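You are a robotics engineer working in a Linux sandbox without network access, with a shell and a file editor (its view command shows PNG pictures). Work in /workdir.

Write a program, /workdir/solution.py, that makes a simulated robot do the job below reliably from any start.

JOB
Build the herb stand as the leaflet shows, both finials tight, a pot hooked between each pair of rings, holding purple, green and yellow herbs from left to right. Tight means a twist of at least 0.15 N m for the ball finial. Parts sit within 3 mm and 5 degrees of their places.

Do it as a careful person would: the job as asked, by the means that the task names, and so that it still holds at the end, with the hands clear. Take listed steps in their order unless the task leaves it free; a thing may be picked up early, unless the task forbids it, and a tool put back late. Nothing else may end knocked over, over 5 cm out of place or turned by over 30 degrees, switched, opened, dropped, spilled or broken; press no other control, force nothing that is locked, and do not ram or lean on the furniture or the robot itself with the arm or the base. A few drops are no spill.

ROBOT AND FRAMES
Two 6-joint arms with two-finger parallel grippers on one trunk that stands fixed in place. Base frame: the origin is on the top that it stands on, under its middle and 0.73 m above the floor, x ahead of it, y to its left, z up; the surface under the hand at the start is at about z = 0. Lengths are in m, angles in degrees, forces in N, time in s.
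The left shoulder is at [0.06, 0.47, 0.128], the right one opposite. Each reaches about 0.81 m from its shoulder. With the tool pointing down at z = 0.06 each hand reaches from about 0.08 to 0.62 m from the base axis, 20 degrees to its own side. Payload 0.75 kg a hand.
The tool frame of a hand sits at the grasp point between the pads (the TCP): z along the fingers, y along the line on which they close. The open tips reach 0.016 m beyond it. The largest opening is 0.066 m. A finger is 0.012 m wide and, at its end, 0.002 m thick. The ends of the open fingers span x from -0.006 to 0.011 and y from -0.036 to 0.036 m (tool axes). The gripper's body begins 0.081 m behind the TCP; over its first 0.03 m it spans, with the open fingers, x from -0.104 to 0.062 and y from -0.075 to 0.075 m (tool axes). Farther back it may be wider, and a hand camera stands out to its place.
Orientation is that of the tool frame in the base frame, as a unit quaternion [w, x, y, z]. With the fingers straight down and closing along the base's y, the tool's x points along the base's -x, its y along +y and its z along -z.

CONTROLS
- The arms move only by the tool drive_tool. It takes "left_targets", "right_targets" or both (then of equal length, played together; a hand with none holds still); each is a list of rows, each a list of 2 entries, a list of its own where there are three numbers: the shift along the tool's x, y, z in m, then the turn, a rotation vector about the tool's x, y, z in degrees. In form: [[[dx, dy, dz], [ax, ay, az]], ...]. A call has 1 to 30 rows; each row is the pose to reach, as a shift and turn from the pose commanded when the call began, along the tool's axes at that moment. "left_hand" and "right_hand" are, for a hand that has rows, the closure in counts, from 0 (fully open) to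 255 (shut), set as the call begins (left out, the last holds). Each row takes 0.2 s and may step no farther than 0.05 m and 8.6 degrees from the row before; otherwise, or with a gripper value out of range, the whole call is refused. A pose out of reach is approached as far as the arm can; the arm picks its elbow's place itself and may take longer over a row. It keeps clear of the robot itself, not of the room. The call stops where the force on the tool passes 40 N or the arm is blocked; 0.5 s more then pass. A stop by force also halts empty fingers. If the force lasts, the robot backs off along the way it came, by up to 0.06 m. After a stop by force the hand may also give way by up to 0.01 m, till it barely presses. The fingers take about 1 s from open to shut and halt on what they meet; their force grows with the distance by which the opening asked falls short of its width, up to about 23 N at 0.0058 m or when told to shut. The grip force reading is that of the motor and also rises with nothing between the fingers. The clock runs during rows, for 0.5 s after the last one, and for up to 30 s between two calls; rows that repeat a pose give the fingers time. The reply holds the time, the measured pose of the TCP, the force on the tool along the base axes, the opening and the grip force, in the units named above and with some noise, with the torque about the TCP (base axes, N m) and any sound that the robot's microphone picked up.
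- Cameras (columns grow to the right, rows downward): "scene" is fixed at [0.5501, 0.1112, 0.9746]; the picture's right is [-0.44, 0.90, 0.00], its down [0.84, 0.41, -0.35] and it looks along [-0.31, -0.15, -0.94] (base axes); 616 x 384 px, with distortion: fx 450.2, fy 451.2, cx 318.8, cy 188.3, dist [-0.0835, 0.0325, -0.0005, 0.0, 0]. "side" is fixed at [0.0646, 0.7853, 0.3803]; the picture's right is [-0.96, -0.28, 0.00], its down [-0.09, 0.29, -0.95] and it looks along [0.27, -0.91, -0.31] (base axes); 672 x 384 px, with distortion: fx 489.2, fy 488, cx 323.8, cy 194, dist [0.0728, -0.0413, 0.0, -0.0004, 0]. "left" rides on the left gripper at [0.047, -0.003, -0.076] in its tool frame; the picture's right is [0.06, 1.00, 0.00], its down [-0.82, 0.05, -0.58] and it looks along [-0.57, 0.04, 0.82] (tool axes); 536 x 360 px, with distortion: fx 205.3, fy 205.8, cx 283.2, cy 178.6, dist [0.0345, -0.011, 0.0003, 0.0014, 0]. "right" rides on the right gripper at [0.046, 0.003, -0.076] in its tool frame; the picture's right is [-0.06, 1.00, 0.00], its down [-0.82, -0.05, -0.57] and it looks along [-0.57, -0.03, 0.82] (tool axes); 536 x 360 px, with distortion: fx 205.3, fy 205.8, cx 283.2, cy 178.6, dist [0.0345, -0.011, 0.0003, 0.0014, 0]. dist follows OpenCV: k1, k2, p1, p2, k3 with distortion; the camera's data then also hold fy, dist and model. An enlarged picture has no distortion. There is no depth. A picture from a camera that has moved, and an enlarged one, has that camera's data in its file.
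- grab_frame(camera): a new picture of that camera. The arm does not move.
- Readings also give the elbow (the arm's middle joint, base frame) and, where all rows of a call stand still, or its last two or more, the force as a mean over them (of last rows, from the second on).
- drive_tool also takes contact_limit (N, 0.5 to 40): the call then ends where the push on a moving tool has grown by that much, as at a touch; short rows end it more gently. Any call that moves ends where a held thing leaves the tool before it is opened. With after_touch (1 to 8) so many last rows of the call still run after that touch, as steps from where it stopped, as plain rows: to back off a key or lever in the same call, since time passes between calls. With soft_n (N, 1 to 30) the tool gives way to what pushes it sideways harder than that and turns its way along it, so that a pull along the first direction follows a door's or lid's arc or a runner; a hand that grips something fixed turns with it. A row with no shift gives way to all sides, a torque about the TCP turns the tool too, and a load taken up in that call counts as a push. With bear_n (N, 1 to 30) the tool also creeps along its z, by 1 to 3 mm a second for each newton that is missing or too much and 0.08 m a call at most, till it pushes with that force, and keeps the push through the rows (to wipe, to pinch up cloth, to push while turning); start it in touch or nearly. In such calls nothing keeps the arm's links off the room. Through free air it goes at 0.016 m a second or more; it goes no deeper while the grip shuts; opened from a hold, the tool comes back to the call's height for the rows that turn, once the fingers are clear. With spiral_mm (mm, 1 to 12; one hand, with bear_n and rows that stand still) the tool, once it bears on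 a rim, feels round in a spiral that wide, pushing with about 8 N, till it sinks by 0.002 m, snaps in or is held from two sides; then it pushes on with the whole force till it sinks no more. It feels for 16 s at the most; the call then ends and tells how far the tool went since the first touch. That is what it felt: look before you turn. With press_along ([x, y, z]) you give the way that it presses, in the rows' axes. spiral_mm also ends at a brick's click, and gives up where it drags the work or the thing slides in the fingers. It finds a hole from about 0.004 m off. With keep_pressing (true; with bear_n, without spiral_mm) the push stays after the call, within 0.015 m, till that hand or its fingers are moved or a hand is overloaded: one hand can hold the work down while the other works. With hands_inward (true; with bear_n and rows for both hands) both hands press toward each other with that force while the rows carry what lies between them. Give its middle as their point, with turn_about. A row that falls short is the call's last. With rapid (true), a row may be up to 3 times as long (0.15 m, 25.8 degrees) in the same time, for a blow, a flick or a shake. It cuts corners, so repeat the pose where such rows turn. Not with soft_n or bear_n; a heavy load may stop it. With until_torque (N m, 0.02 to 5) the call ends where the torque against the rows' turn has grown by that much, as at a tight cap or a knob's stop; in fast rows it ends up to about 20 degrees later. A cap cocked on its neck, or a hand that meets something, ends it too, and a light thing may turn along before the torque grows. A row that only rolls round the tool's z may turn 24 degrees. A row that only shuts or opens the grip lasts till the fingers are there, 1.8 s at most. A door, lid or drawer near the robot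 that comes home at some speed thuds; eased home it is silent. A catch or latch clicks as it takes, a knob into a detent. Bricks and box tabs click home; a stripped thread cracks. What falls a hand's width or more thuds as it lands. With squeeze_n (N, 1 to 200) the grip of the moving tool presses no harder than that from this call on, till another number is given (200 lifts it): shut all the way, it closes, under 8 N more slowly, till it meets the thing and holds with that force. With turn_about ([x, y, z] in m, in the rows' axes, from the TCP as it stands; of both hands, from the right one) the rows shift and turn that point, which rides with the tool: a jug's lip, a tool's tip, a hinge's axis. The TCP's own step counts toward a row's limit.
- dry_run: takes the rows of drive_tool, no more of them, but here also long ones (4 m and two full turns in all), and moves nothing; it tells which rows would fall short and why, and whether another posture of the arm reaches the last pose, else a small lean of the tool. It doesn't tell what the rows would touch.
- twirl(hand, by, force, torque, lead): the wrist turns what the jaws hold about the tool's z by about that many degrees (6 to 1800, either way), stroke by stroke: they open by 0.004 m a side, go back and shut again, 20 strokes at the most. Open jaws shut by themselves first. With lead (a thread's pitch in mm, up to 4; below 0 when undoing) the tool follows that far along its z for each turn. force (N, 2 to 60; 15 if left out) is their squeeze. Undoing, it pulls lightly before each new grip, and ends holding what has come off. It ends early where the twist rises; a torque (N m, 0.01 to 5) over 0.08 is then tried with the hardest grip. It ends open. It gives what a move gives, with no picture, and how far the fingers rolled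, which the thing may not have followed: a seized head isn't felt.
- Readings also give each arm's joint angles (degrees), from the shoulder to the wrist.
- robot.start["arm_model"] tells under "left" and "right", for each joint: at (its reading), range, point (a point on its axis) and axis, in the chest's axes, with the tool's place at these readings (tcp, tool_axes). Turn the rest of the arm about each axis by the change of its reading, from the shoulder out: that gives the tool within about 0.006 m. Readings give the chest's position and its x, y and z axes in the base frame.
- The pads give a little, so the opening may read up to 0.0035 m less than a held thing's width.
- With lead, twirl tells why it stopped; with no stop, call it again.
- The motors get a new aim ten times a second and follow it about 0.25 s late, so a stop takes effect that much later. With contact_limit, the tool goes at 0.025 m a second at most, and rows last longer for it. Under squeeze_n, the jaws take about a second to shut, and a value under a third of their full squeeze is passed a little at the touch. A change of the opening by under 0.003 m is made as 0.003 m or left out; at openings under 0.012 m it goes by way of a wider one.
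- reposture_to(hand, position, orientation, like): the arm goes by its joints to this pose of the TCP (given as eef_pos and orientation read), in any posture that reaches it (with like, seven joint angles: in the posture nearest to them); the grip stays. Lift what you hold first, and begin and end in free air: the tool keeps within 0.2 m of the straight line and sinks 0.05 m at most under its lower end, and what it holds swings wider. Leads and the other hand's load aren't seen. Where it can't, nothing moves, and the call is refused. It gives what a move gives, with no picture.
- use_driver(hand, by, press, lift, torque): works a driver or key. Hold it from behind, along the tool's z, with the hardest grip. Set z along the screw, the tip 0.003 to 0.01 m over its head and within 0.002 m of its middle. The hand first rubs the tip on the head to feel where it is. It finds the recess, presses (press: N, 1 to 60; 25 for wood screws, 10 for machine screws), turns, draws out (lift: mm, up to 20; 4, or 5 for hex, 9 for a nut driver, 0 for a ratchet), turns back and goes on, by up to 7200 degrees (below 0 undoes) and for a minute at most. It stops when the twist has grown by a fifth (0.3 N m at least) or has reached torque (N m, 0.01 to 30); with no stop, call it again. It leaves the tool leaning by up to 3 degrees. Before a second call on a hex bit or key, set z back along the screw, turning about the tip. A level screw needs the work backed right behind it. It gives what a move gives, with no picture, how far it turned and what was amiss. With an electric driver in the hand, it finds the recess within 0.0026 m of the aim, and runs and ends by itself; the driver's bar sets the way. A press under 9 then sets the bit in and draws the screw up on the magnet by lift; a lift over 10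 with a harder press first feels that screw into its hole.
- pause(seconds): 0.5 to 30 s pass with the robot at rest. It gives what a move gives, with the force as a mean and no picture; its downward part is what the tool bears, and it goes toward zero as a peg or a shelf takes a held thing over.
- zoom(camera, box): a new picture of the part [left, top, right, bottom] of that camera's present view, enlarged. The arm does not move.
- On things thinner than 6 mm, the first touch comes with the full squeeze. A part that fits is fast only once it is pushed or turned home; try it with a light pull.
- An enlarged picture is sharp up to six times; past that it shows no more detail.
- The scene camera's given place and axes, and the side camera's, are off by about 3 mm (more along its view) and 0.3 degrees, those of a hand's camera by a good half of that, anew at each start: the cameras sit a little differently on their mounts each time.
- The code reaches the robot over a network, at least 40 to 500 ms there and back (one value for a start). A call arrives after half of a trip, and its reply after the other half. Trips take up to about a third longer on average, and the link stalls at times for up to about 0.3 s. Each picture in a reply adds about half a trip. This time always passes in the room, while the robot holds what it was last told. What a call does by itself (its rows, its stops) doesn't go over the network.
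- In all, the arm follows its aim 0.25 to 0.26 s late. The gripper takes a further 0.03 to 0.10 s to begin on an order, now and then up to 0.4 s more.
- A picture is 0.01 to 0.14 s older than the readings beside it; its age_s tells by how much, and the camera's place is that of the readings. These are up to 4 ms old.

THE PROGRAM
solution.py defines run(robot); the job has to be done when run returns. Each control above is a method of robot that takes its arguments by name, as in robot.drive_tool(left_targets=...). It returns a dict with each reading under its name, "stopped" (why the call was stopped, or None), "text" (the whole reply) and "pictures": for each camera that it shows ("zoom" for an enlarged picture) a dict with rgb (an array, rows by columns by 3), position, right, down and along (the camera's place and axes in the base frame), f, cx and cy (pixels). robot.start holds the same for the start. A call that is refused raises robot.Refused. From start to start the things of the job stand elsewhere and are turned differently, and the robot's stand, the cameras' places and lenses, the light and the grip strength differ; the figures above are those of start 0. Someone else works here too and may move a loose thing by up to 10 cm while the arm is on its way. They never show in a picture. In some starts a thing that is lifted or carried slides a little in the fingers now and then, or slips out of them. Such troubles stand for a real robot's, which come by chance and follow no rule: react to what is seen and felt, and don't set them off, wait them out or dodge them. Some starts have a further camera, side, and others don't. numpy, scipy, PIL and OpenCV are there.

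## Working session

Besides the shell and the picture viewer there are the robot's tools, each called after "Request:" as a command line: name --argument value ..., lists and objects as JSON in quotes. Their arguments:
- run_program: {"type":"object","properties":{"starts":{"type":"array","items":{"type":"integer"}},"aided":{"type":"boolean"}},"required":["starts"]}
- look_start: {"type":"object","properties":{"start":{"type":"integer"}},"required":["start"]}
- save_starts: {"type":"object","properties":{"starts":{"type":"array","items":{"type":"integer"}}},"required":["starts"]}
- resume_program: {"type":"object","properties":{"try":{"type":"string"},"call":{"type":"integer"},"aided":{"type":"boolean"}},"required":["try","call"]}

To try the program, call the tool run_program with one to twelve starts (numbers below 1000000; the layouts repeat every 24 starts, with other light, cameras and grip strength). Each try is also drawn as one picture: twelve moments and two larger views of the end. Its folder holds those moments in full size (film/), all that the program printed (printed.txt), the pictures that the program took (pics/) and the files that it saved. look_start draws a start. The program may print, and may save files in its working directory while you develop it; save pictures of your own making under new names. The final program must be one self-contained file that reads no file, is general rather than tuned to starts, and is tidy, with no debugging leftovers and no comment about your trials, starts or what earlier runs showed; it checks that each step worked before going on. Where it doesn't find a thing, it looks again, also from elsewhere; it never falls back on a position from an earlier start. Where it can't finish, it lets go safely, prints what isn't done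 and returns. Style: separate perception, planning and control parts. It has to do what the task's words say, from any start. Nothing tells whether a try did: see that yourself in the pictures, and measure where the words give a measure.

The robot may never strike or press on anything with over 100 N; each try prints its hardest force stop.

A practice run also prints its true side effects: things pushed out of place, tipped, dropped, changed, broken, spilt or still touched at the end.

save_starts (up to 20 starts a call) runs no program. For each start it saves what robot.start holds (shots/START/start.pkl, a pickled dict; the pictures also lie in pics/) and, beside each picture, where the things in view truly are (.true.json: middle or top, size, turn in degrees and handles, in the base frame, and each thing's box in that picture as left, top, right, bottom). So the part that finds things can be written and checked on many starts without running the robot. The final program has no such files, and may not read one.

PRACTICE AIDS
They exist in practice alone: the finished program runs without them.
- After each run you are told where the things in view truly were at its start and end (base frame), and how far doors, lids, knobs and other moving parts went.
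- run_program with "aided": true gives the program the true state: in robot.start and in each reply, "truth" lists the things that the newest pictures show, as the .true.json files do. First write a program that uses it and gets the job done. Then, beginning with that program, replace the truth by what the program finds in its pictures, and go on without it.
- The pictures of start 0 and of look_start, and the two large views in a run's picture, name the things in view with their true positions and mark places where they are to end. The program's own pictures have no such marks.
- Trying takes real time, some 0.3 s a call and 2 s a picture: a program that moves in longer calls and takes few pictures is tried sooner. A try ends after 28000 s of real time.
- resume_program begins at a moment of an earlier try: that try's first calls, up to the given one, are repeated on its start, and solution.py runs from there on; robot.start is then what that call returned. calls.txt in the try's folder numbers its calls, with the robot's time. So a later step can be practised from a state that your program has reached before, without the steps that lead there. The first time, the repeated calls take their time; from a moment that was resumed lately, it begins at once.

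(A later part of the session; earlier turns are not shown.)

```bash
cd /workdir; ls; wc -l src/*.py dev/harness.py; cat build.sh; cat dev/conf.json
```

```text
build.sh
dev
ed.py
m.png
mont.py
pics
runs
shots
solution.py
src
src_c4
src_c5
src_c6
src_c7
src_old
start0
v
   101 src/a_basics.py
   232 src/b_solids.py
    72 src/c_kin.py
   251 src/d_world.py
   276 src/e_fit.py
   334 src/f_eyes.py
   385 src/g_plan.py
   201 src/h_ctrl.py
   127 src/i_job.py
   489 src/j_job.py
   149 dev/harness.py
  2617 total
#!/bin/bash
cd /workdir
if [ "$1" = final ]; then cat src/*.py > solution.py; else cat src/*.py dev/harness.py > solution.py; fi
python3 -c "import ast;ast.parse(open('/workdir/solution.py').read())" && wc -l solution.py
{}
```

```bash
cd /workdir; cat dev/harness.py; cat dev/sm2.sh
```

```text
# ---------------- dev harness (never in the final file) ----------------
import pickle, sys, os, time, glob, traceback, json, io
np.set_printoptions(linewidth=200, suppress=True, precision=2)
CONF = json.load(open('/workdir/dev/conf.json'))
_SHARED = {}
def _shared():
    if not _SHARED:
        for n, v in list(globals().items()):
            if isinstance(v, (Shape, Kind)): _SHARED[n] = v
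            if isinstance(v, Kind):
                for i, g in enumerate(v.grasps): _SHARED[f'{n}.g{i}'] = g
        for s in BOTH: _SHARED[f'FINGER{s}'] = FINGERS[s]
        for n, v in list(globals().items()):
            if isinstance(v, type) and v.__module__ == Node.__module__: _SHARED['class ' + n] = v
    return _SHARED
def dump(obj, path):
    ids = {id(v): k for k, v in _shared().items()}
    class P(pickle.Pickler):
        def persistent_id(self, o):
            if isinstance(o, Spy): return 'robot'
            return ids.get(id(o))
    with open(path, 'wb') as f: P(f, 2).dump(obj)
def load(path, robot=None):
    class U(pickle.Unpickler):
        def persistent_load(self, k): return robot if k == 'robot' else _shared()[k]
    return U(open(path, 'rb')).load()
class Spy:
    def __init__(s, robot):
        s.r, s.start, s.n, s.log, s.truth, s.t = robot, robot.start, 0, [], robot.start.get('truth'), robot.start.get('t', 0)
        s.Refused = robot.Refused; s.real = {}
    def __getattr__(s, name):
        def call(**kw):
            t0 = time.time(); r = getattr(s.r, name)(**kw); s.n += 1; s.real[name] = s.real.get(name, 0) + time.time() - t0
            s.t = r.get('t', s.t); s.truth = r.get('truth') or s.truth
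            rec = dict(r)
            if r.get('pictures'):
                rec['pictures'] = {c: dict(p, rgb=cv2.imencode('.png', np.asarray(p['rgb']), [cv2.IMWRITE_PNG_COMPRESSION, 1])[1]) for c, p in r['pictures'].items()}
            s.log.append((s.n, name, kw, rec))
            if r.get('stopped') or name not in ('drive_tool', 'zoom', 'grab_frame') or 'sound' in r.get('text', ''):
                txt = ' | '.join(l for l in r.get('text', '').split('\n') if not l.startswith(('left_', 'right_', 'chest', 't:', 'left joints', 'right joints')))
                print(f'   [{s.n}] {name}: {txt[:420]}')
            return r
        return call
class Replay(Spy):
    def __init__(s, log, n):
        s.all = {e[0]: e for e in log}; s.n = n; s.Refused = KeyError; s.t = 0; s.truth = None; s.real = {}
    def __getattr__(s, name):
        def call(**kw):
            s.n += 1; _, was, _, r = s.all[s.n]
            assert was == name, f'replay diverged at {s.n}: {was} vs {name}'
            r = dict(r); s.truth = r.get('truth') or s.truth
            if r.get('pictures'): r['pictures'] = {c: dict(p, rgb=cv2.imdecode(p['rgb'], 1)) for c, p in r['pictures'].items()}
            return r
        return call
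def overlay(fit, k=0, scale=1.0):
    v = fit.views[k]; im = cv2.resize((255 * (v.rgb / 255) ** .7).astype(np.uint8), None, fx=scale, fy=scale, interpolation=cv2.INTER_CUBIC); n = 0
    for o in getattr(fit, 'outlines', []):
        m = len(o.points)
        if o.view is v:
            for p, l, t in zip(v.project(o._world()[0])[0], fit.left[n:n + m], fit.trust[n:n + m]):
                cv2.circle(im, tuple(np.round(((p + .5) * scale - .5) * 8).astype(int)), 8, (0, 255, 0) if (t > .25 and abs(l) < 1.2) else (255, 0, 0), -1, cv2.LINE_AA, 3)
        n += m
    return im
def fmt(t):
    return f'{np.round(t[:3, 3] * 1000, 1)} r{np.round(rotvec(t[:3, :3]) / DEG, 1)}'
OUT = ['.']; LASTFIT = [None]; SPY = [None]
_refine = Fit.refine
def _refine2(self, *a, **k):
    LASTFIT[0] = self; _refine(self, *a, **k); self.end = [n.local for n in self.free]; return self
Fit.refine = _refine2
def save_fit(fit, tag):
    os.makedirs(OUT[0] + '/ov', exist_ok=True)
    for k in range(len(fit.views)): cv2.imwrite(f'{OUT[0]}/ov/{SPY[0].n:03d}_{tag}{k}.jpg', overlay(fit, k)[..., ::-1], [cv2.IMWRITE_JPEG_QUALITY, 90])
FOOT_TRUE = [[]]
def err(w, p):
    T = SPY[0].truth or []; F = FOOT_TRUE[0] = [t for t in T if t['name'] == 'herb stand foot'] or FOOT_TRUE[0]; T = [t for t in T if p.kind.name.replace('herb', 'bunch') in t['name']]
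    if not T or not F: return ''
    at = apply(inverse(w.board.world), p.middle) + np.array(F[0]['centre']) * [1, 1, 0]; t = min(T, key=lambda t: np.linalg.norm(at - t['centre']))
    return ' E(%.1f %.1f %.1f t%.0f/%d)' % (*(at - t['centre']) * 1000, angle_between(p.world[:3, 2], Z), t['tilt'])
_look = Eyes.look
def _look2(self, hands, focus=(), close_up=(), **kw):
    h0 = {h: self.world.limbs[h].hand.world for h in hands}; p0 = {p: p.local for p in focus}; LASTFIT[0] = None
    seen = _look(self, hands, focus, close_up, **kw); fit = LASTFIT[0]
    s = f'   [{SPY[0].n}] look'
    for h in hands: s += f' {h[0]} d%.1f/%.2f' % (apart(h0[h], self.world.limbs[h].hand.world)[0] * 1000, apart(h0[h], self.world.limbs[h].hand.world)[1])
    if fit is not None:
        s += f' marks {fit.share([self.world.board, self.world.foot]):.2f}'
        for p in focus: s += f' | {p.name} ' + (f'{fit.share([p]):.2f}/{fit.expected.get(p)} d%.1f/%.1f' % (np.linalg.norm(apply(p0[p], p.shape.middle) - apply(p.local, p.shape.middle)) * 1000, apart(p0[p], p.local)[1]) if p in seen else 'UNSEEN') + (err(self.world, p) if p is focus[0] else '')
        save_fit(fit, 'look')
    print(s); return seen
Eyes.look = _look2
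_follow = Eyes.follow
def _follow2(self, views, part, *a, **k):
    ok = _follow(self, views, part, *a, **k); fit = LASTFIT[0]
    if not ok and getattr(fit, 'outlines', None):
        keep = part.local; part.local = fit.end[0]; save_fit(fit, 'miss'); part.local = keep
        print(f'   [{SPY[0].n}] missed {part.name}: {fit.share():.2f}/{fit.expected.get(part)}')
    return ok
Eyes.follow = _follow2
_recognise = recognise
def recognise(view, kind, guesses, world):
    part, share = _recognise(view, kind, guesses, world)
    print(f'   [{SPY[0].n}] recognise {kind.name} {share:.2f}', '' if part is None else f'{np.round(part.middle * 1000)} tilt {angle_between(part.world[:3, 2], Z):.0f} head {heading(part.world[:3, 0]):.0f}' + err(world, part))
    if part is not None:
        cov = part.cov; part.cov = spread(.001, .001); save_fit(Fit([view], world.bodies() + [part], [part], [part]).refine((2,)), 'rec'); part.cov = cov
    return part, share
def _wrap(cls, name, after=None, before=None):
    f = getattr(cls, name)
    def g(self, *a, **k):
        if before: before(self, *a, **k)
        r = f(self, *a, **k)
        if after: after(self, r, *a, **k)
        return r
    setattr(cls, name, g)
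def _gi(part, grasp): return f'g{part.kind.grasps.index(grasp)}/tilt{angle_between(-(part.world @ grasp.tool)[:3, 2], Z):.0f}'
_wrap(Arm, 'settle', before=lambda s, goal, pts, *a, **k: setattr(s, '_m', (s.miss(goal, pts), SPY[0].n)),
      after=lambda s, r, goal, pts, *a, **k: print('   settle %.1f/%.1f -> %.2f/%.1f in %d' % (*np.array(s._m[0]) * 1000, *np.array(s.miss(goal, pts)) * 1000, SPY[0].n - s._m[1])))
_wrap(Arm, 'sink', before=lambda s, *a, **k: setattr(s, '_z', s.pose[2, 3]), after=lambda s, r, d, *a, **k: print('   sink %.1f went %.1f F' % (d * 1000, (s._z - s.pose[2, 3]) * 1000), s.reply[s.name + '_ft_force']))
_wrap(Arm, 'grip', after=lambda s, r, gap, **k: gap or print(f'   gripped {s.limb.gap * 1000:.1f}', s.reply[s.name + '_finger_force']))
_wrap(Fitter, 'pass_gate', after=lambda s, r, arm, part, seat, gate: print('   gate', r, (seat.height(part) - gate) * 1000))
_wrap(Fitter, 'centre_over', after=lambda s, r, arm, part, *a: print(f'   finial z {part.world[2, 3] * 1000 - 174:.1f}'))
_wrap(Fitter, 'tighten', after=lambda s, r, arm, g: print('   TIGHT', r, [round(e[3][arm.name + '_torque'][2], 2) for e in getattr(SPY[0], 'log', [])[-9:] if e[1] == 'drive_tool']))
_wrap(Seat, 'holds', after=lambda s, r, part: print('   SEATED', r, twist_to(s.above(0), part.world) * [1e3, 1e3, 1e3, 57, 57, 57]))
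_wrap(Planner, 'route', after=lambda s, r, part, here, goal: print(f'ROUTE {part.name} {"held" if part.grasp else "at"} {np.round(part.middle * 1000)} tilt {angle_between(part.world[:3, 2], Z):.0f} spare {goal.spare}:', r and (r.hold[0], part.kind.grasps.index(r.hold[1]), round(float(r.cost), 1), 'direct' if r.place is goal else f'{"OVER" if r.taker else "via"} {np.round(r.place.at[:3, 3] * 1000)} tilt {angle_between(r.place.at[:3, 2], Z):.0f}')))
_wrap(Job, 'make_room', before=lambda s, part: print('MAKE ROOM for', part.name))
_wrap(Scout, 'confirm', before=lambda s, part: print('CONFIRM', part.name))
_wrap(Scout, 'search', before=lambda s: SPY[0].n > 60 and print(f'SEARCH [{SPY[0].n}]', {k.name: c for k, c in s.missing().items()}))
_wrap(Scout, 'watch', after=lambda s, r, hand, pts, *a: print('   watcher', r, np.round((s.world.limbs[hand].camera.world[:3, 3] - pts.mean(0)) * 1000)))
_wrap(Eyes, 'presence', after=lambda s, r, cam, part: (r is None or r < 0.75) and print(f'   [{SPY[0].n}] presence {part.name} {r}'))
_wrap(Eyes, 'follow_foot', after=lambda s, r, cam: print(f'   [{SPY[0].n}] foot', fmt(s.world.foot.local), 'scene says', fmt(LASTFIT[0].end[0]), '%.2f' % LASTFIT[0].share([s.world.foot])))
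exec(open('/workdir/dev/' + CONF.get('script', 'script.py')).read())
def run(robot):
    real_out = sys.stdout; sys.stdout = open('dev.txt', 'w', buffering=1)
    spy = Spy(robot); SPY[0] = spy; t0 = time.time(); job = None; first = 0
    try:
        if robot.start.get('t', 0) > 0.5 or not robot.start.get('arm_model') or CONF.get('force_resume'):
            job, first, spy.n = load(CONF['resume'], spy); print('resumed', CONF['resume'])
        else:
            job = Job(spy)
        script(job, spy, first)
    except Exception:
        traceback.print_exc(file=sys.stdout)
    finally:
        pickle.dump(spy.log, open('log.pkl', 'wb'))
        print(f'calls {spy.n} t {spy.t} real {time.time() - t0:.0f}', {k: round(v) for k, v in spy.real.items()})
        sys.stdout.close(); sys.stdout = real_out
def checkpoint(job, k):
    if OUT[0] == '.': dump((job, k, SPY[0].n), f'ck{k:02d}_{SPY[0].n}.pkl')
#!/bin/bash
# sm2.sh cases... : smoke tests on two cores
a=(); b=(); i=0; for x in "$@"; do if (( i++ % 2 )); then b+=($x); else a+=($x); fi; done
cd /workdir; OMP_NUM_THREADS=1 python3 dev/smoke.py ${a[@]} > /tmp/s1.txt 2>&1 & OMP_NUM_THREADS=1 python3 dev/smoke.py ${b[@]} > /tmp/s2.txt 2>&1; wait; cat /tmp/s1.txt /tmp/s2.txt
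```

```bash
cd /workdir; cat src/a_basics.py src/b_solids.py src/c_kin.py
```

```text
"""Builds the herb stand of the leaflet with two arms.

Parts of this file, in order: rigid-body helpers, the shapes of the things, perception,
planning, control, and the steps of the job.
"""
import collections
import contextlib
import itertools
import math

import cv2
import numpy as np
from scipy.optimize import linprog
from scipy.spatial import ConvexHull
from scipy.spatial.transform import Rotation

# ======================================================================================
# Rigid-body helpers
# ======================================================================================

MM = 0.001
DEG = math.pi / 180
X, Y, Z = np.eye(3)
HANDS = ("left", "right")
SIDE = {"left": 1.0, "right": -1.0}
OTHER = {"left": "right", "right": "left"}
DOWN = np.diag([-1.0, 1.0, -1.0])


def unit(v):
    v = np.asarray(v, float)
    return v / np.maximum(np.linalg.norm(v, axis=-1, keepdims=True), 1e-12)


def turn(axis, degrees):
    return Rotation.from_rotvec(unit(axis) * degrees * DEG).as_matrix()


def rotvec(rotation):
    return Rotation.from_matrix(rotation).as_rotvec()


def pose(position=(0, 0, 0), rotation=None):
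    t = np.eye(4)
    t[:3, 3] = position
    if rotation is not None:
        t[:3, :3] = rotation
    return t


def inverse(t):
    return pose(-t[:3, :3].T @ t[:3, 3], t[:3, :3].T)


def apply(t, points):
    return np.asarray(points, float) @ t[:3, :3].T + t[:3, 3]


def shifted(t, shift):
    return pose(t[:3, 3] + shift, t[:3, :3])


def nudge(t, twist):
    """The pose t after a small shift and turn, both given in its own axes."""
    return t @ pose(twist[:3], Rotation.from_rotvec(twist[3:]).as_matrix())


def twist_to(a, b):
    """The twist for which nudge(a, twist) is b."""
    d = inverse(a) @ b
    return np.concatenate([d[:3, 3], rotvec(d[:3, :3])])


def apart(a, b):
    """Distance in m and angle in degrees between two poses."""
    d = twist_to(a, b)
    return float(np.linalg.norm(d[:3])), float(np.linalg.norm(d[3:]) / DEG)


def angle_between(a, b):
    return math.acos(float(np.clip(unit(a) @ unit(b), -1, 1))) / DEG


def heading(v):
    return math.atan2(v[1], v[0]) / DEG


def wrap(degrees, period=360.0):
    return (degrees + period / 2) % period - period / 2


def spread(shift_mm, turn_deg):
    """A covariance of a pose from standard deviations along and about its own axes."""
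    s = np.concatenate([np.broadcast_to(shift_mm, 3) * MM, np.broadcast_to(turn_deg, 3) * DEG])
    return np.diag(s ** 2)


def pointing_down(yaw=0.0, lean=0.0):
    """Tool axes for fingers that point down, leant toward the camera's side, then yawed."""
    return turn(Z, yaw) @ turn(Y, lean) @ DOWN

# ======================================================================================
# Shapes of the things, as unions of convex solids (mm)
# ======================================================================================

BLACK, BROWN, WHITE, PINE, STEEL, BRASS, RIM, HOLLOW, CLAY, LEAF, PAPER, PALE, UNKNOWN = range(13)


class Solid:
    """The convex hull of some points, given in mm."""

    def __init__(self, points, tone, shown=True):
        self.points, self.tone, self.shown = np.asarray(points, float) * MM, tone, shown
        hull = ConvexHull(self.points)
        keys = np.round(hull.equations * [1, 1, 1, 10], 4) + 0.0
        _, first, face = np.unique(keys, axis=0, return_index=True, return_inverse=True)
        self.planes, face = hull.equations[first], face.ravel()
        ends, faces = [], []
        for i, (corners, neighbours) in enumerate(zip(hull.simplices, hull.neighbors)):
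            for k, j in enumerate(neighbours):
                if i < j and face[i] != face[j]:
                    ends.append(np.delete(corners, k))
                    faces.append((face[i], face[j]))
        self.ends, self.faces = np.array(ends), np.array(faces)
        self.triangles = self.points[hull.simplices]
        self.low, self.high = self.points.min(0), self.points.max(0)


class Shape:
    """Solids that move as one; richness scales how many points of its outline are looked at."""

    def __init__(self, solids, richness=1):
        self.solids, self.richness = solids, richness
        self.centres = np.array([s.points.mean(0) for s in solids])
        self.radii = np.array([np.linalg.norm(s.points - c, axis=1).max() for s, c in zip(solids, self.centres)])
        self.tones = np.array([s.tone for s in solids])
        self.planes = np.concatenate([s.planes for s in solids])
        first = np.cumsum([0] + [len(s.planes) for s in solids])
        self.edge_faces = np.concatenate([s.faces + n for s, n in zip(solids, first)])
        self.edge_ends = np.concatenate([s.points[s.ends] for s in solids])
        self.edge_solid = np.concatenate([np.full(len(s.ends), k) for k, s in enumerate(solids)])
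        self.edge_shown = np.array([s.shown for s in solids])[self.edge_solid]
        self.points = np.concatenate([s.points for s in solids])
        self.low, self.high = self.points.min(0), self.points.max(0)
        self.middle = (self.low + self.high) / 2

    def skin(self, spacing):
        """Points spread over the surface, about that far apart."""
        points = []
        for a, b, c in np.concatenate([s.triangles for s in self.solids]):
            n = int(np.ptp([a, b, c], axis=0).max() / spacing * 2) + 1
            i, j = np.array([(i, j) for i in range(n + 1) for j in range(n + 1 - i)]).T / n
            points.append(a + np.outer(i, b - a) + np.outer(j, c - a))
        points = np.concatenate([self.points] + points)
        return points[np.unique(np.round(points / spacing), axis=0, return_index=True)[1]]


def box(x, y, half_x, half_y, bottom, top, bevel=0.0):
    """Corner points of a box, with its edges bevelled if so wished."""
    middle, half = np.array([x, y, (bottom + top) / 2]), np.array([half_x, half_y, (top - bottom) / 2])
    signs = np.array(list(itertools.product((-1, 1), repeat=3)))
    if not bevel:
        return middle + signs * half
    return np.concatenate([middle + signs * (half - bevel * (1 - axis)) for axis in np.eye(3)])


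def lathe(profile, axis=2, at=(0, 0, 0), sides=24):
    """Points of a turned shape; the profile lists (radius, place along the axis)."""
    a = np.arange(sides) * 2 * math.pi / sides
    rings = np.concatenate([np.c_[r * np.cos(a), r * np.sin(a), np.full(sides, float(h))] for r, h in profile])
    return np.roll(rings, axis - 2, axis=1) + at


def strip(profile, half_width):
    """Points of a profile in x and z, drawn out along y."""
    return np.array([(x, s * half_width, z) for x, z in profile for s in (1, -1)], float)


def hidden(points):
    """A solid that only blocks the view and the way."""
    return Solid(points, UNKNOWN, shown=False)


BOTH = (1, -1)
BOARD_TOP, FOOT_TOP = 8.0, 28.0
SOCKET_X, SOCKET_Y, SOCKET_TOP, SLOT_X, SLOT_TOP = 25.0, 145.0, 56.0, -40.0, 40.0
HOLDER_X, HOLDER_Y, HOLDER_TOP, PLATE_HOLDER_X, BEARER_TOP = 80.0, 225.0, 33.0, 115.0, 17.9
COLLAR_TOP, SHOULDER, STUD_TOP, EYE_HEIGHT = 69.0, 130.0, 156.0, 16.0
RINGS, POT_PLACES = (14, 74, 102), (88.0, 0.0, -88.0)
POT_RIM, HOOK_X, HOOK_UNDERSIDE, BALL_MIDDLE = 58.2, 37.5, 78.8, 23.0

TABLE = Shape([Solid(box(20, 0, 360, 580, -30, 0), PINE, shown=False)])
WALLS = Shape([hidden(box(0, -655, 700, 50, -30, 900)), hidden(box(435, 0, 50, 700, -30, 900))])
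PLINTHS = Shape([hidden(lathe([(56, 0), (56, 60), (40, 130)], sides=10)),
                 hidden(np.concatenate([lathe([(28, 120)], sides=8), lathe([(70, 700)], at=(-240, 0, 0), sides=8)]))]
                + [hidden(lathe(profile, at=(60, s * 470, 0), sides=10)) for s in BOTH
                   for profile in ([(112, 0), (112, 18)], [(68, 0), (68, 85), (58, 220)])]
                + [hidden(box(-60, s * 470, 70, 62, 0, 60)) for s in BOTH])
BOARD = Shape([Solid(box(-20, 0, 155, 360, BOARD_TOP - 0.3, BOARD_TOP), WHITE),
               Solid(box(PLATE_HOLDER_X, 0, 12.2, 34.9, 7, 19.9), PINE), hidden(box(PLATE_HOLDER_X, 0, 5.5, 34.95, 7, 19.95))]
              + [Solid(box(HOLDER_X, s * HOLDER_Y, 19.9, 19.9, 7, HOLDER_TOP), PINE) for s in BOTH]
              + [hidden(box(HOLDER_X, s * HOLDER_Y, 9, 9, 30, HOLDER_TOP + 0.05)) for s in BOTH]
              + [Solid(box(-124.8, s * 44, 44.8, 5, 7, BEARER_TOP), PINE) for s in BOTH], richness=2)
FOOT = Shape([Solid(box(0, 0, 60, 175, 8.2, FOOT_TOP, 2.4), BROWN)]
             + [Solid(box(*wall, FOOT_TOP - 0.3, SLOT_TOP, 0.5), BLACK) for s in BOTH
                for wall in ((SLOT_X + s * 6.6, 0, 3, 49.9), (SLOT_X, s * 46.9, 4.1, 3))]
             + [Solid(box(SOCKET_X, s * SOCKET_Y, 22, 22, 27, FOOT_TOP + 0.35), BLACK) for s in BOTH]
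             + [Solid(box(SOCKET_X, s * SOCKET_Y, 12.55, 12.55, 26, SOCKET_TOP, 0.4), BLACK) for s in BOTH], richness=3)
LEAFLET = Shape([Solid(strip([(-96.5, 2), (-94, 0), (58, 263), (55.5, 265)], 210), PAPER),
                 hidden(strip([(-85, 0), (96, 0), (48, 235)], 185))])
POST = Shape([Solid(box(0, 0, 7, 7, 0, SHOULDER - 0.5, 0.5), BLACK), Solid(box(0, 0, 10.9, 10.9, 65.5, COLLAR_TOP), BLACK),
              Solid(lathe([(3.8, 120), (3.8, STUD_TOP - 0.8), (2.8, STUD_TOP + 0.2)], sides=16), STEEL)])
PLATE = Shape([Solid(box(0, 0, 3, 43, 0, 36, 0.6), BLACK)])
SQUARE_RAIL = Shape([Solid(box(0, 0, 6, 134, -7.2, 7.2), BLACK)]
                    + [Solid(box(*wall, -7.9, 7.9), BLACK) for s, t in itertools.product(BOTH, BOTH)
                       for wall in ((t * 9.8, s * SOCKET_Y, 2.15, 11.95), (0, s * SOCKET_Y + t * 9.8, 11.95, 2.15))], richness=2)
ROUND_RAIL = Shape([Solid(lathe([(5.9, -136), (5.9, 136)], axis=1), BLACK)]
                   + [Solid(lathe([(11, -8), (11, 8)], at=(0, s * SOCKET_Y, 0)), BLACK) for s in BOTH]
                   + [Solid(lathe([(6, -2), (7.8, -0.7), (7.8, 0.7), (6, 2)], 1, (0, s * y, 0), 16), BRASS)
                      for s in BOTH for y in RINGS], richness=2)
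FINIAL = Shape([Solid(lathe([(11.2, 0), (9.1, 13)]), BLACK),
                Solid(lathe([(9.1, 13), (13.5, 18.1), (14, 27.7), (11.4, 33.3), (6.4, 36.4), (0.5, 37)]), BLACK)])
POT = Shape([Solid(lathe([(20.5, 0), (27.8, POT_RIM - 1.5)]), STEEL),
             Solid(lathe([(28.4, POT_RIM - 1.5), (28.4, POT_RIM)], sides=32), RIM),
             Solid(lathe([(25, POT_RIM - 1), (25, POT_RIM + 0.05)], sides=32), HOLLOW)]
            + [Solid(strip(profile, 9.9), STEEL) for profile in (
                [(28.1, 1.5), (30.9, 1.5), (30.9, 79), (28.1, 79)], [(28.1, 79), (31, 82.1), (44, 82.1), (46.8, 79)],
                [(46.8, 79), (44, 79), (44, 67), (46.8, 67)], [(44, 67), (46.8, 67), (49.4, 63.7), (47.2, 62.7)])])
HERB = Shape([Solid(lathe([(16.3, 0), (22.2, 47)]), CLAY),
              Solid(lathe([(21, 48), (23.7, 62), (23.7, 86), (16, 100), (3.5, 104.5)], sides=12), LEAF)])

# The gripper in tool axes; a finger is given from its pad's face.
BLADE = np.array([(7.75, 0.15, 17.1), (7.75, 1.8, 17.1), (-2.15, 0.15, 17.1), (-2.15, 1.8, 17.1), (-24.5, 6.1, -48.4),
                  (-23.5, 16.1, -48.4), (19.1, 7.5, -38.4), (19.1, 25.1, -38.4)])
KNUCKLE = np.concatenate([lathe([(11.5, 4), (11.5, 27)], 1, (21.5, 0, -56), 8), box(2, 18, 28, 10, -81, -58)])
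FINGERS = {s: Shape([Solid(BLADE * [1, s, 1], BLACK), hidden(KNUCKLE * [1, s, 1])]) for s in BOTH}
PALM = Shape([hidden(box(0, 0, 36, 72, -100, -81)), hidden(box(0, 0, 30, 32, -215, -100)),
              hidden(strip([(-104, -120), (-88, -96), (-30, -125), (-30, -155), (-70, -150)], 26)),
              hidden(strip([(64, -76), (34, -96), (30, -125), (66, -100)], 22))])
UPPER_ARM = Shape([hidden(box(0, 0, 45, 35, -20, 340))])
FOREARM = Shape([hidden(box(0, 0, 32, 38, -30, 325))])
PAD_X, FINGER_TIP, WIDEST = 2.8 * MM, 17.1 * MM, 66 * MM


class Grasp:
    """Where the tool is in a thing's axes when it holds the thing; sizes are given in mm."""

    def __init__(self, point, closing, approach, depth, width, opening, lean=0.0, cost=0.0, centred=False):
        """The pads meet at the point, which lies that deep beyond the TCP; the tool leans about the closing line."""
        axes = np.column_stack([np.cross(closing, approach), closing, approach]) @ turn(Y, lean)
        self.point = np.array([0 if centred else PAD_X, 0, depth * MM])
        self.tool = pose(np.array(point) * MM - axes @ self.point, axes)
        self.width, self.opening, self.cost = width * MM, opening * MM, cost

    def catches(self, gap):
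        """Whether shut fingers at this gap have the thing between them."""
        return max(0.4 * self.width - 0.0005, self.width - 0.012) < gap < self.width + 0.006


class Kind:
    """A sort of part: its shape, the ways it rests, its symmetry, and how it may be held."""

    def __init__(self, name, shape, rests, looks, spins, grasps, keys, likenesses=()):
        """A rest is a turn from upright, and the step and range of the headings that look different.

        A look gives the hues by which the part is searched for, and the rests to which they apply.
        The likenesses are turns that leave the silhouette much the same.
        """
        self.name, self.shape, self.looks, self.grasps = name, shape, looks, grasps
        self.rests = [pose(-Z * (shape.points @ r[2]).min(), r) for r, _, _ in rests]
        self.headings = [np.arange(0, span, step) for _, step, span in rests]
        self.spins = np.array([pose(rotation=turn(Z, 360 * k / spins)) for k in range(spins)])
        self.round = spins > 4
        self.keys = np.array(keys, float) * MM
        self.likenesses = [pose(rotation=r) for r in likenesses]
        self.skin = shape.skin(7 * MM)


def leans(most, step=15):
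    return range(-most, most + 1, step)


def lying_on(down):
    """The turn that brings a direction in a thing's axes to point down."""
    return turn(np.cross(down, -Z), angle_between(down, -Z))


def wall_grasps():
    """Grasps of a pot's wall, one finger inside and one outside, away from the hook."""
    for around, side, lean in itertools.product(range(90, 271, 30), BOTH, leans(45)):
        if abs(lean) < 45 or abs(around - 180) != 30:
            axes = turn(Z, around) @ turn(Y, 6)
            yield Grasp(turn(Z, around) @ [24.6, 0, POT_RIM - 10], side * axes[:, 0], -axes[:, 2], 7, 3, 24, lean, abs(lean) / 30)


def bar_grasps(rolls, width, along=0):
    """Grasps of a rail's bar from sides that are rolled about its length; a deep one holds better."""
    for roll, lean, depth in itertools.product(rolls, leans(40, 10), (6, 10)):
        if depth == 10 or abs(lean) <= 20:
            cost = abs(wrap(roll, 90)) / 60 + 0.3 * (depth == 10)
            yield Grasp((0, along, 0), turn(Y, roll) @ X, turn(Y, roll) @ -Z, depth, width, 34, lean, cost)


def edge_grasps():
    """Grasps of a plate that lies flat, across its height and near one end, with just the tips of the fingers."""
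    for s, t, lean in itertools.product(BOTH, BOTH, leans(30)):
        yield Grasp((0, s * 28, 18), t * Z, X, 17.1 - (1.7 - 5 * math.sin(abs(lean) * DEG)) / math.cos(lean * DEG), 36, 52, lean, abs(lean) / 30)


UPRIGHT = np.eye(3)
EYES = [(0, s * SOCKET_Y, 0) for s in BOTH]
DARK, SHINY = {BLACK: "dark"}, {STEEL: "shiny", RIM: "shiny", HOLLOW: "shiny"}
FOOT_KIND = Kind("foot", FOOT, [(UPRIGHT, 6, 180)], [({BROWN: "brown"}, [0])], 1, [], [(0, 0, 0)])
POSTS = Kind("post", POST, [(UPRIGHT, 45, 90), (turn(Y, 85.5), 6, 360), (turn(Y, 93.2), 6, 360)], [(DARK, [0, 1, 2])], 4,
             [Grasp((0, 0, 95), Y, -Z, 6, 14, 36, a, max(0, -a) / 30) for a in leans(60)]
             + [Grasp((0, 0, 95), Y, -Z, 12, 14, 30, s * a, 1.0) for s in BOTH for a in (50, 60, 75, 90)], box(0, 0, 7, 7, 0, 0)[::2])
PLATES = Kind("name plate", PLATE, [(UPRIGHT, 10, 180), (turn(Y, 90), 10, 180)], [(DARK, [1])], 2,
              [Grasp((0, 0, 28), X, -Z, 9, 6, 28, a) for a in leans(45)] + list(edge_grasps()), [(0, s * 43, 0) for s in BOTH])
SQUARE_RAILS = Kind("square rail", SQUARE_RAIL, [(UPRIGHT, 2, 180)], [(DARK, [0])], 2,
                    [*bar_grasps([0], 12), *(g for s in BOTH for g in bar_grasps((90, -90), 16, s * 28))], EYES,
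                    [UPRIGHT, turn(Y, 90)])
ROUND_RAILS = Kind("round rail", ROUND_RAIL, [(UPRIGHT, 2, 180)], [({BLACK: "dark", BRASS: "brass"}, [0])], 2,
                   [*bar_grasps(leans(24, 12), 12), *(g for s in BOTH for g in bar_grasps((60, 85, -60, -85), 12, s * 28))], EYES,
                   [turn(Y, roll) for roll in range(-80, 81, 20)])
FINIALS = Kind("finial", FINIAL, [(UPRIGHT, 360, 360), (turn(Y, 87), 30, 360)], [(DARK, [0, 1])], 24,
               [Grasp((0, 0, BALL_MIDDLE), Y, -Z, 8, 27.5, 44, a, centred=True) for a in leans(90)]
               + [Grasp((0, 0, 18.5), s * Z, X, 9, 37, 54, cost=0.5) for s in BOTH], [(0, 0, 0)])
POTS = Kind("pot", POT, [(UPRIGHT, 360, 360)] + [(lying_on(down), 30, 360) for down in ((36, 92, -14), (36, -92, -14), (96, 0, -28))],
            [({HOLLOW: "grey"}, [0]), (SHINY, [0]), (SHINY, [1, 2, 3])], 1,
            list(wall_grasps()), [(HOOK_X, s * 10, 65) for s in BOTH], [turn(Z, a) for a in range(0, 360, 20)])
HERBS = Kind("herb", HERB, [(UPRIGHT, 360, 360), (turn(Y, 86), 20, 360)], [({CLAY: "dark", LEAF: "leaf"}, [0, 1])], 24,
             [Grasp((0, 0, 74), Y, -Z, 6, 43, 64, a, 1.0 if 0 < a < 60 else 0.0) for a in leans(90)], [(0, 0, 0)])
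RAILS = (SQUARE_RAILS, ROUND_RAILS)
# ======================================================================================
# The model of the arms and of the workplace
# ======================================================================================

def about_z(a):
    c, s, o = np.cos(a), np.sin(a), np.zeros_like(a)
    return np.stack([c, -s, o, s, c, o, o, o, o + 1], -1).reshape(np.shape(a) + (3, 3))


def about_y(a):
    c, s, o = np.cos(a), np.sin(a), np.zeros_like(a)
    return np.stack([c, o, s, o, o + 1, o, -s, o, c], -1).reshape(np.shape(a) + (3, 3))


class Kinematics:
    """One arm: waist, shoulder, elbow and a spherical wrist. Joint angles are in degrees."""

    USED = [0, 1, 3, 4, 5, 6]
    # The controller keeps these balls round the fingers (middle, radius) out of a drum round the arm's base (radius, height).
    BALLS = np.array([(0, s * 30, z, radius) for s in BOTH for z, radius in ((-11, 41), (-68, 64))]) * MM
    DRUM = np.array([93, 77]) * MM

    def __init__(self, model, chest):
        points = np.array(model["point"], float)
        upper = points[3] - points[1]
        self.shoulder = points[1] + np.array(chest, float)
        self.sense = float(np.sign(model["axis"][0][2]))
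        self.upper = float(np.linalg.norm(upper))
        self.fore = float(np.linalg.norm(points[5] - points[3]))
        self.hand = float(np.linalg.norm(np.array(model["tcp"]) - points[5]))
        outward = about_z(self.sense * model["at"][0] * DEG) @ X
        self.crook = math.atan2(upper @ outward, upper[2]) - model["at"][1] * DEG
        self.limits = np.array(model["range"], float)[self.USED]
        self.limits[2, 0] = self.crook / DEG + 10

    def links(self, q):
        """Elbow, wrist and tool pose for joint angles (one set or many)."""
        q = np.asarray(q, float) * DEG
        waist = about_z(self.sense * q[..., 0])
        elbow = self.shoulder + self.upper * (waist @ about_y(q[..., 1] + self.crook))[..., 2]
        forearm = waist @ about_y(q[..., 1] + q[..., 2])
        wrist = elbow + self.fore * forearm[..., 2]
        axes = forearm @ about_z(self.sense * q[..., 3]) @ about_y(q[..., 4]) @ about_z(self.sense * q[..., 5])
        tool = np.zeros(q.shape[:-1] + (4, 4))
        tool[..., :3, :3], tool[..., :3, 3], tool[..., 3, 3] = axes, wrist + self.hand * axes[..., 2], 1
        return elbow, wrist, tool

    def forward(self, q):
        return self.links(q)[2]

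    def solve(self, tool):
        """Joint angles for tool poses, elbow up and wrist not flipped; see slack for whether they hold."""
        axes = tool[..., :3, :3]
        to = tool[..., :3, 3] - self.hand * axes[..., 2] - self.shoulder
        azimuth = np.arctan2(to[..., 1], to[..., 0])
        span = np.linalg.norm(to, axis=-1)
        bend = np.arccos(np.clip((span ** 2 - self.upper ** 2 - self.fore ** 2) / (2 * self.upper * self.fore), -1, 1))
        lean = np.arccos(to[..., 2] / span) - np.arctan2(self.fore * np.sin(bend), self.upper + self.fore * np.cos(bend))
        w = np.swapaxes(about_z(azimuth) @ about_y(lean + bend), -1, -2) @ axes
        roll, pitch = np.arctan2(w[..., 1, 2], w[..., 0, 2]), np.arccos(np.clip(w[..., 2, 2], -1, 1))
        spin = np.arctan2(w[..., 2, 1], -w[..., 2, 0])
        return np.stack([self.sense * azimuth, lean - self.crook, bend + self.crook,
                         self.sense * roll, pitch, self.sense * spin], -1) / DEG

    def slack(self, q):
        """Degrees left to the nearest joint limit, to the straight wrist, or to the arm's own base; below zero if past it."""
        tool = self.forward(q)
        balls = self.BALLS[:, :3] @ np.swapaxes(tool[..., :3, :3], -1, -2) + tool[..., None, :3, 3]
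        beyond = np.stack([np.linalg.norm((balls - self.shoulder)[..., :2], axis=-1), balls[..., 2]], -1) - self.DRUM
        to_base = (np.linalg.norm(np.maximum(beyond, 0), axis=-1) - self.BALLS[:, 3]).min(-1)
        to_limit = np.minimum(q - self.limits[:, 0], self.limits[:, 1] - q).min(-1)
        return np.minimum.reduce([to_limit, q[..., 4] - 15, 110 - np.abs(q[..., 3]), to_base / (2 * MM)])
```

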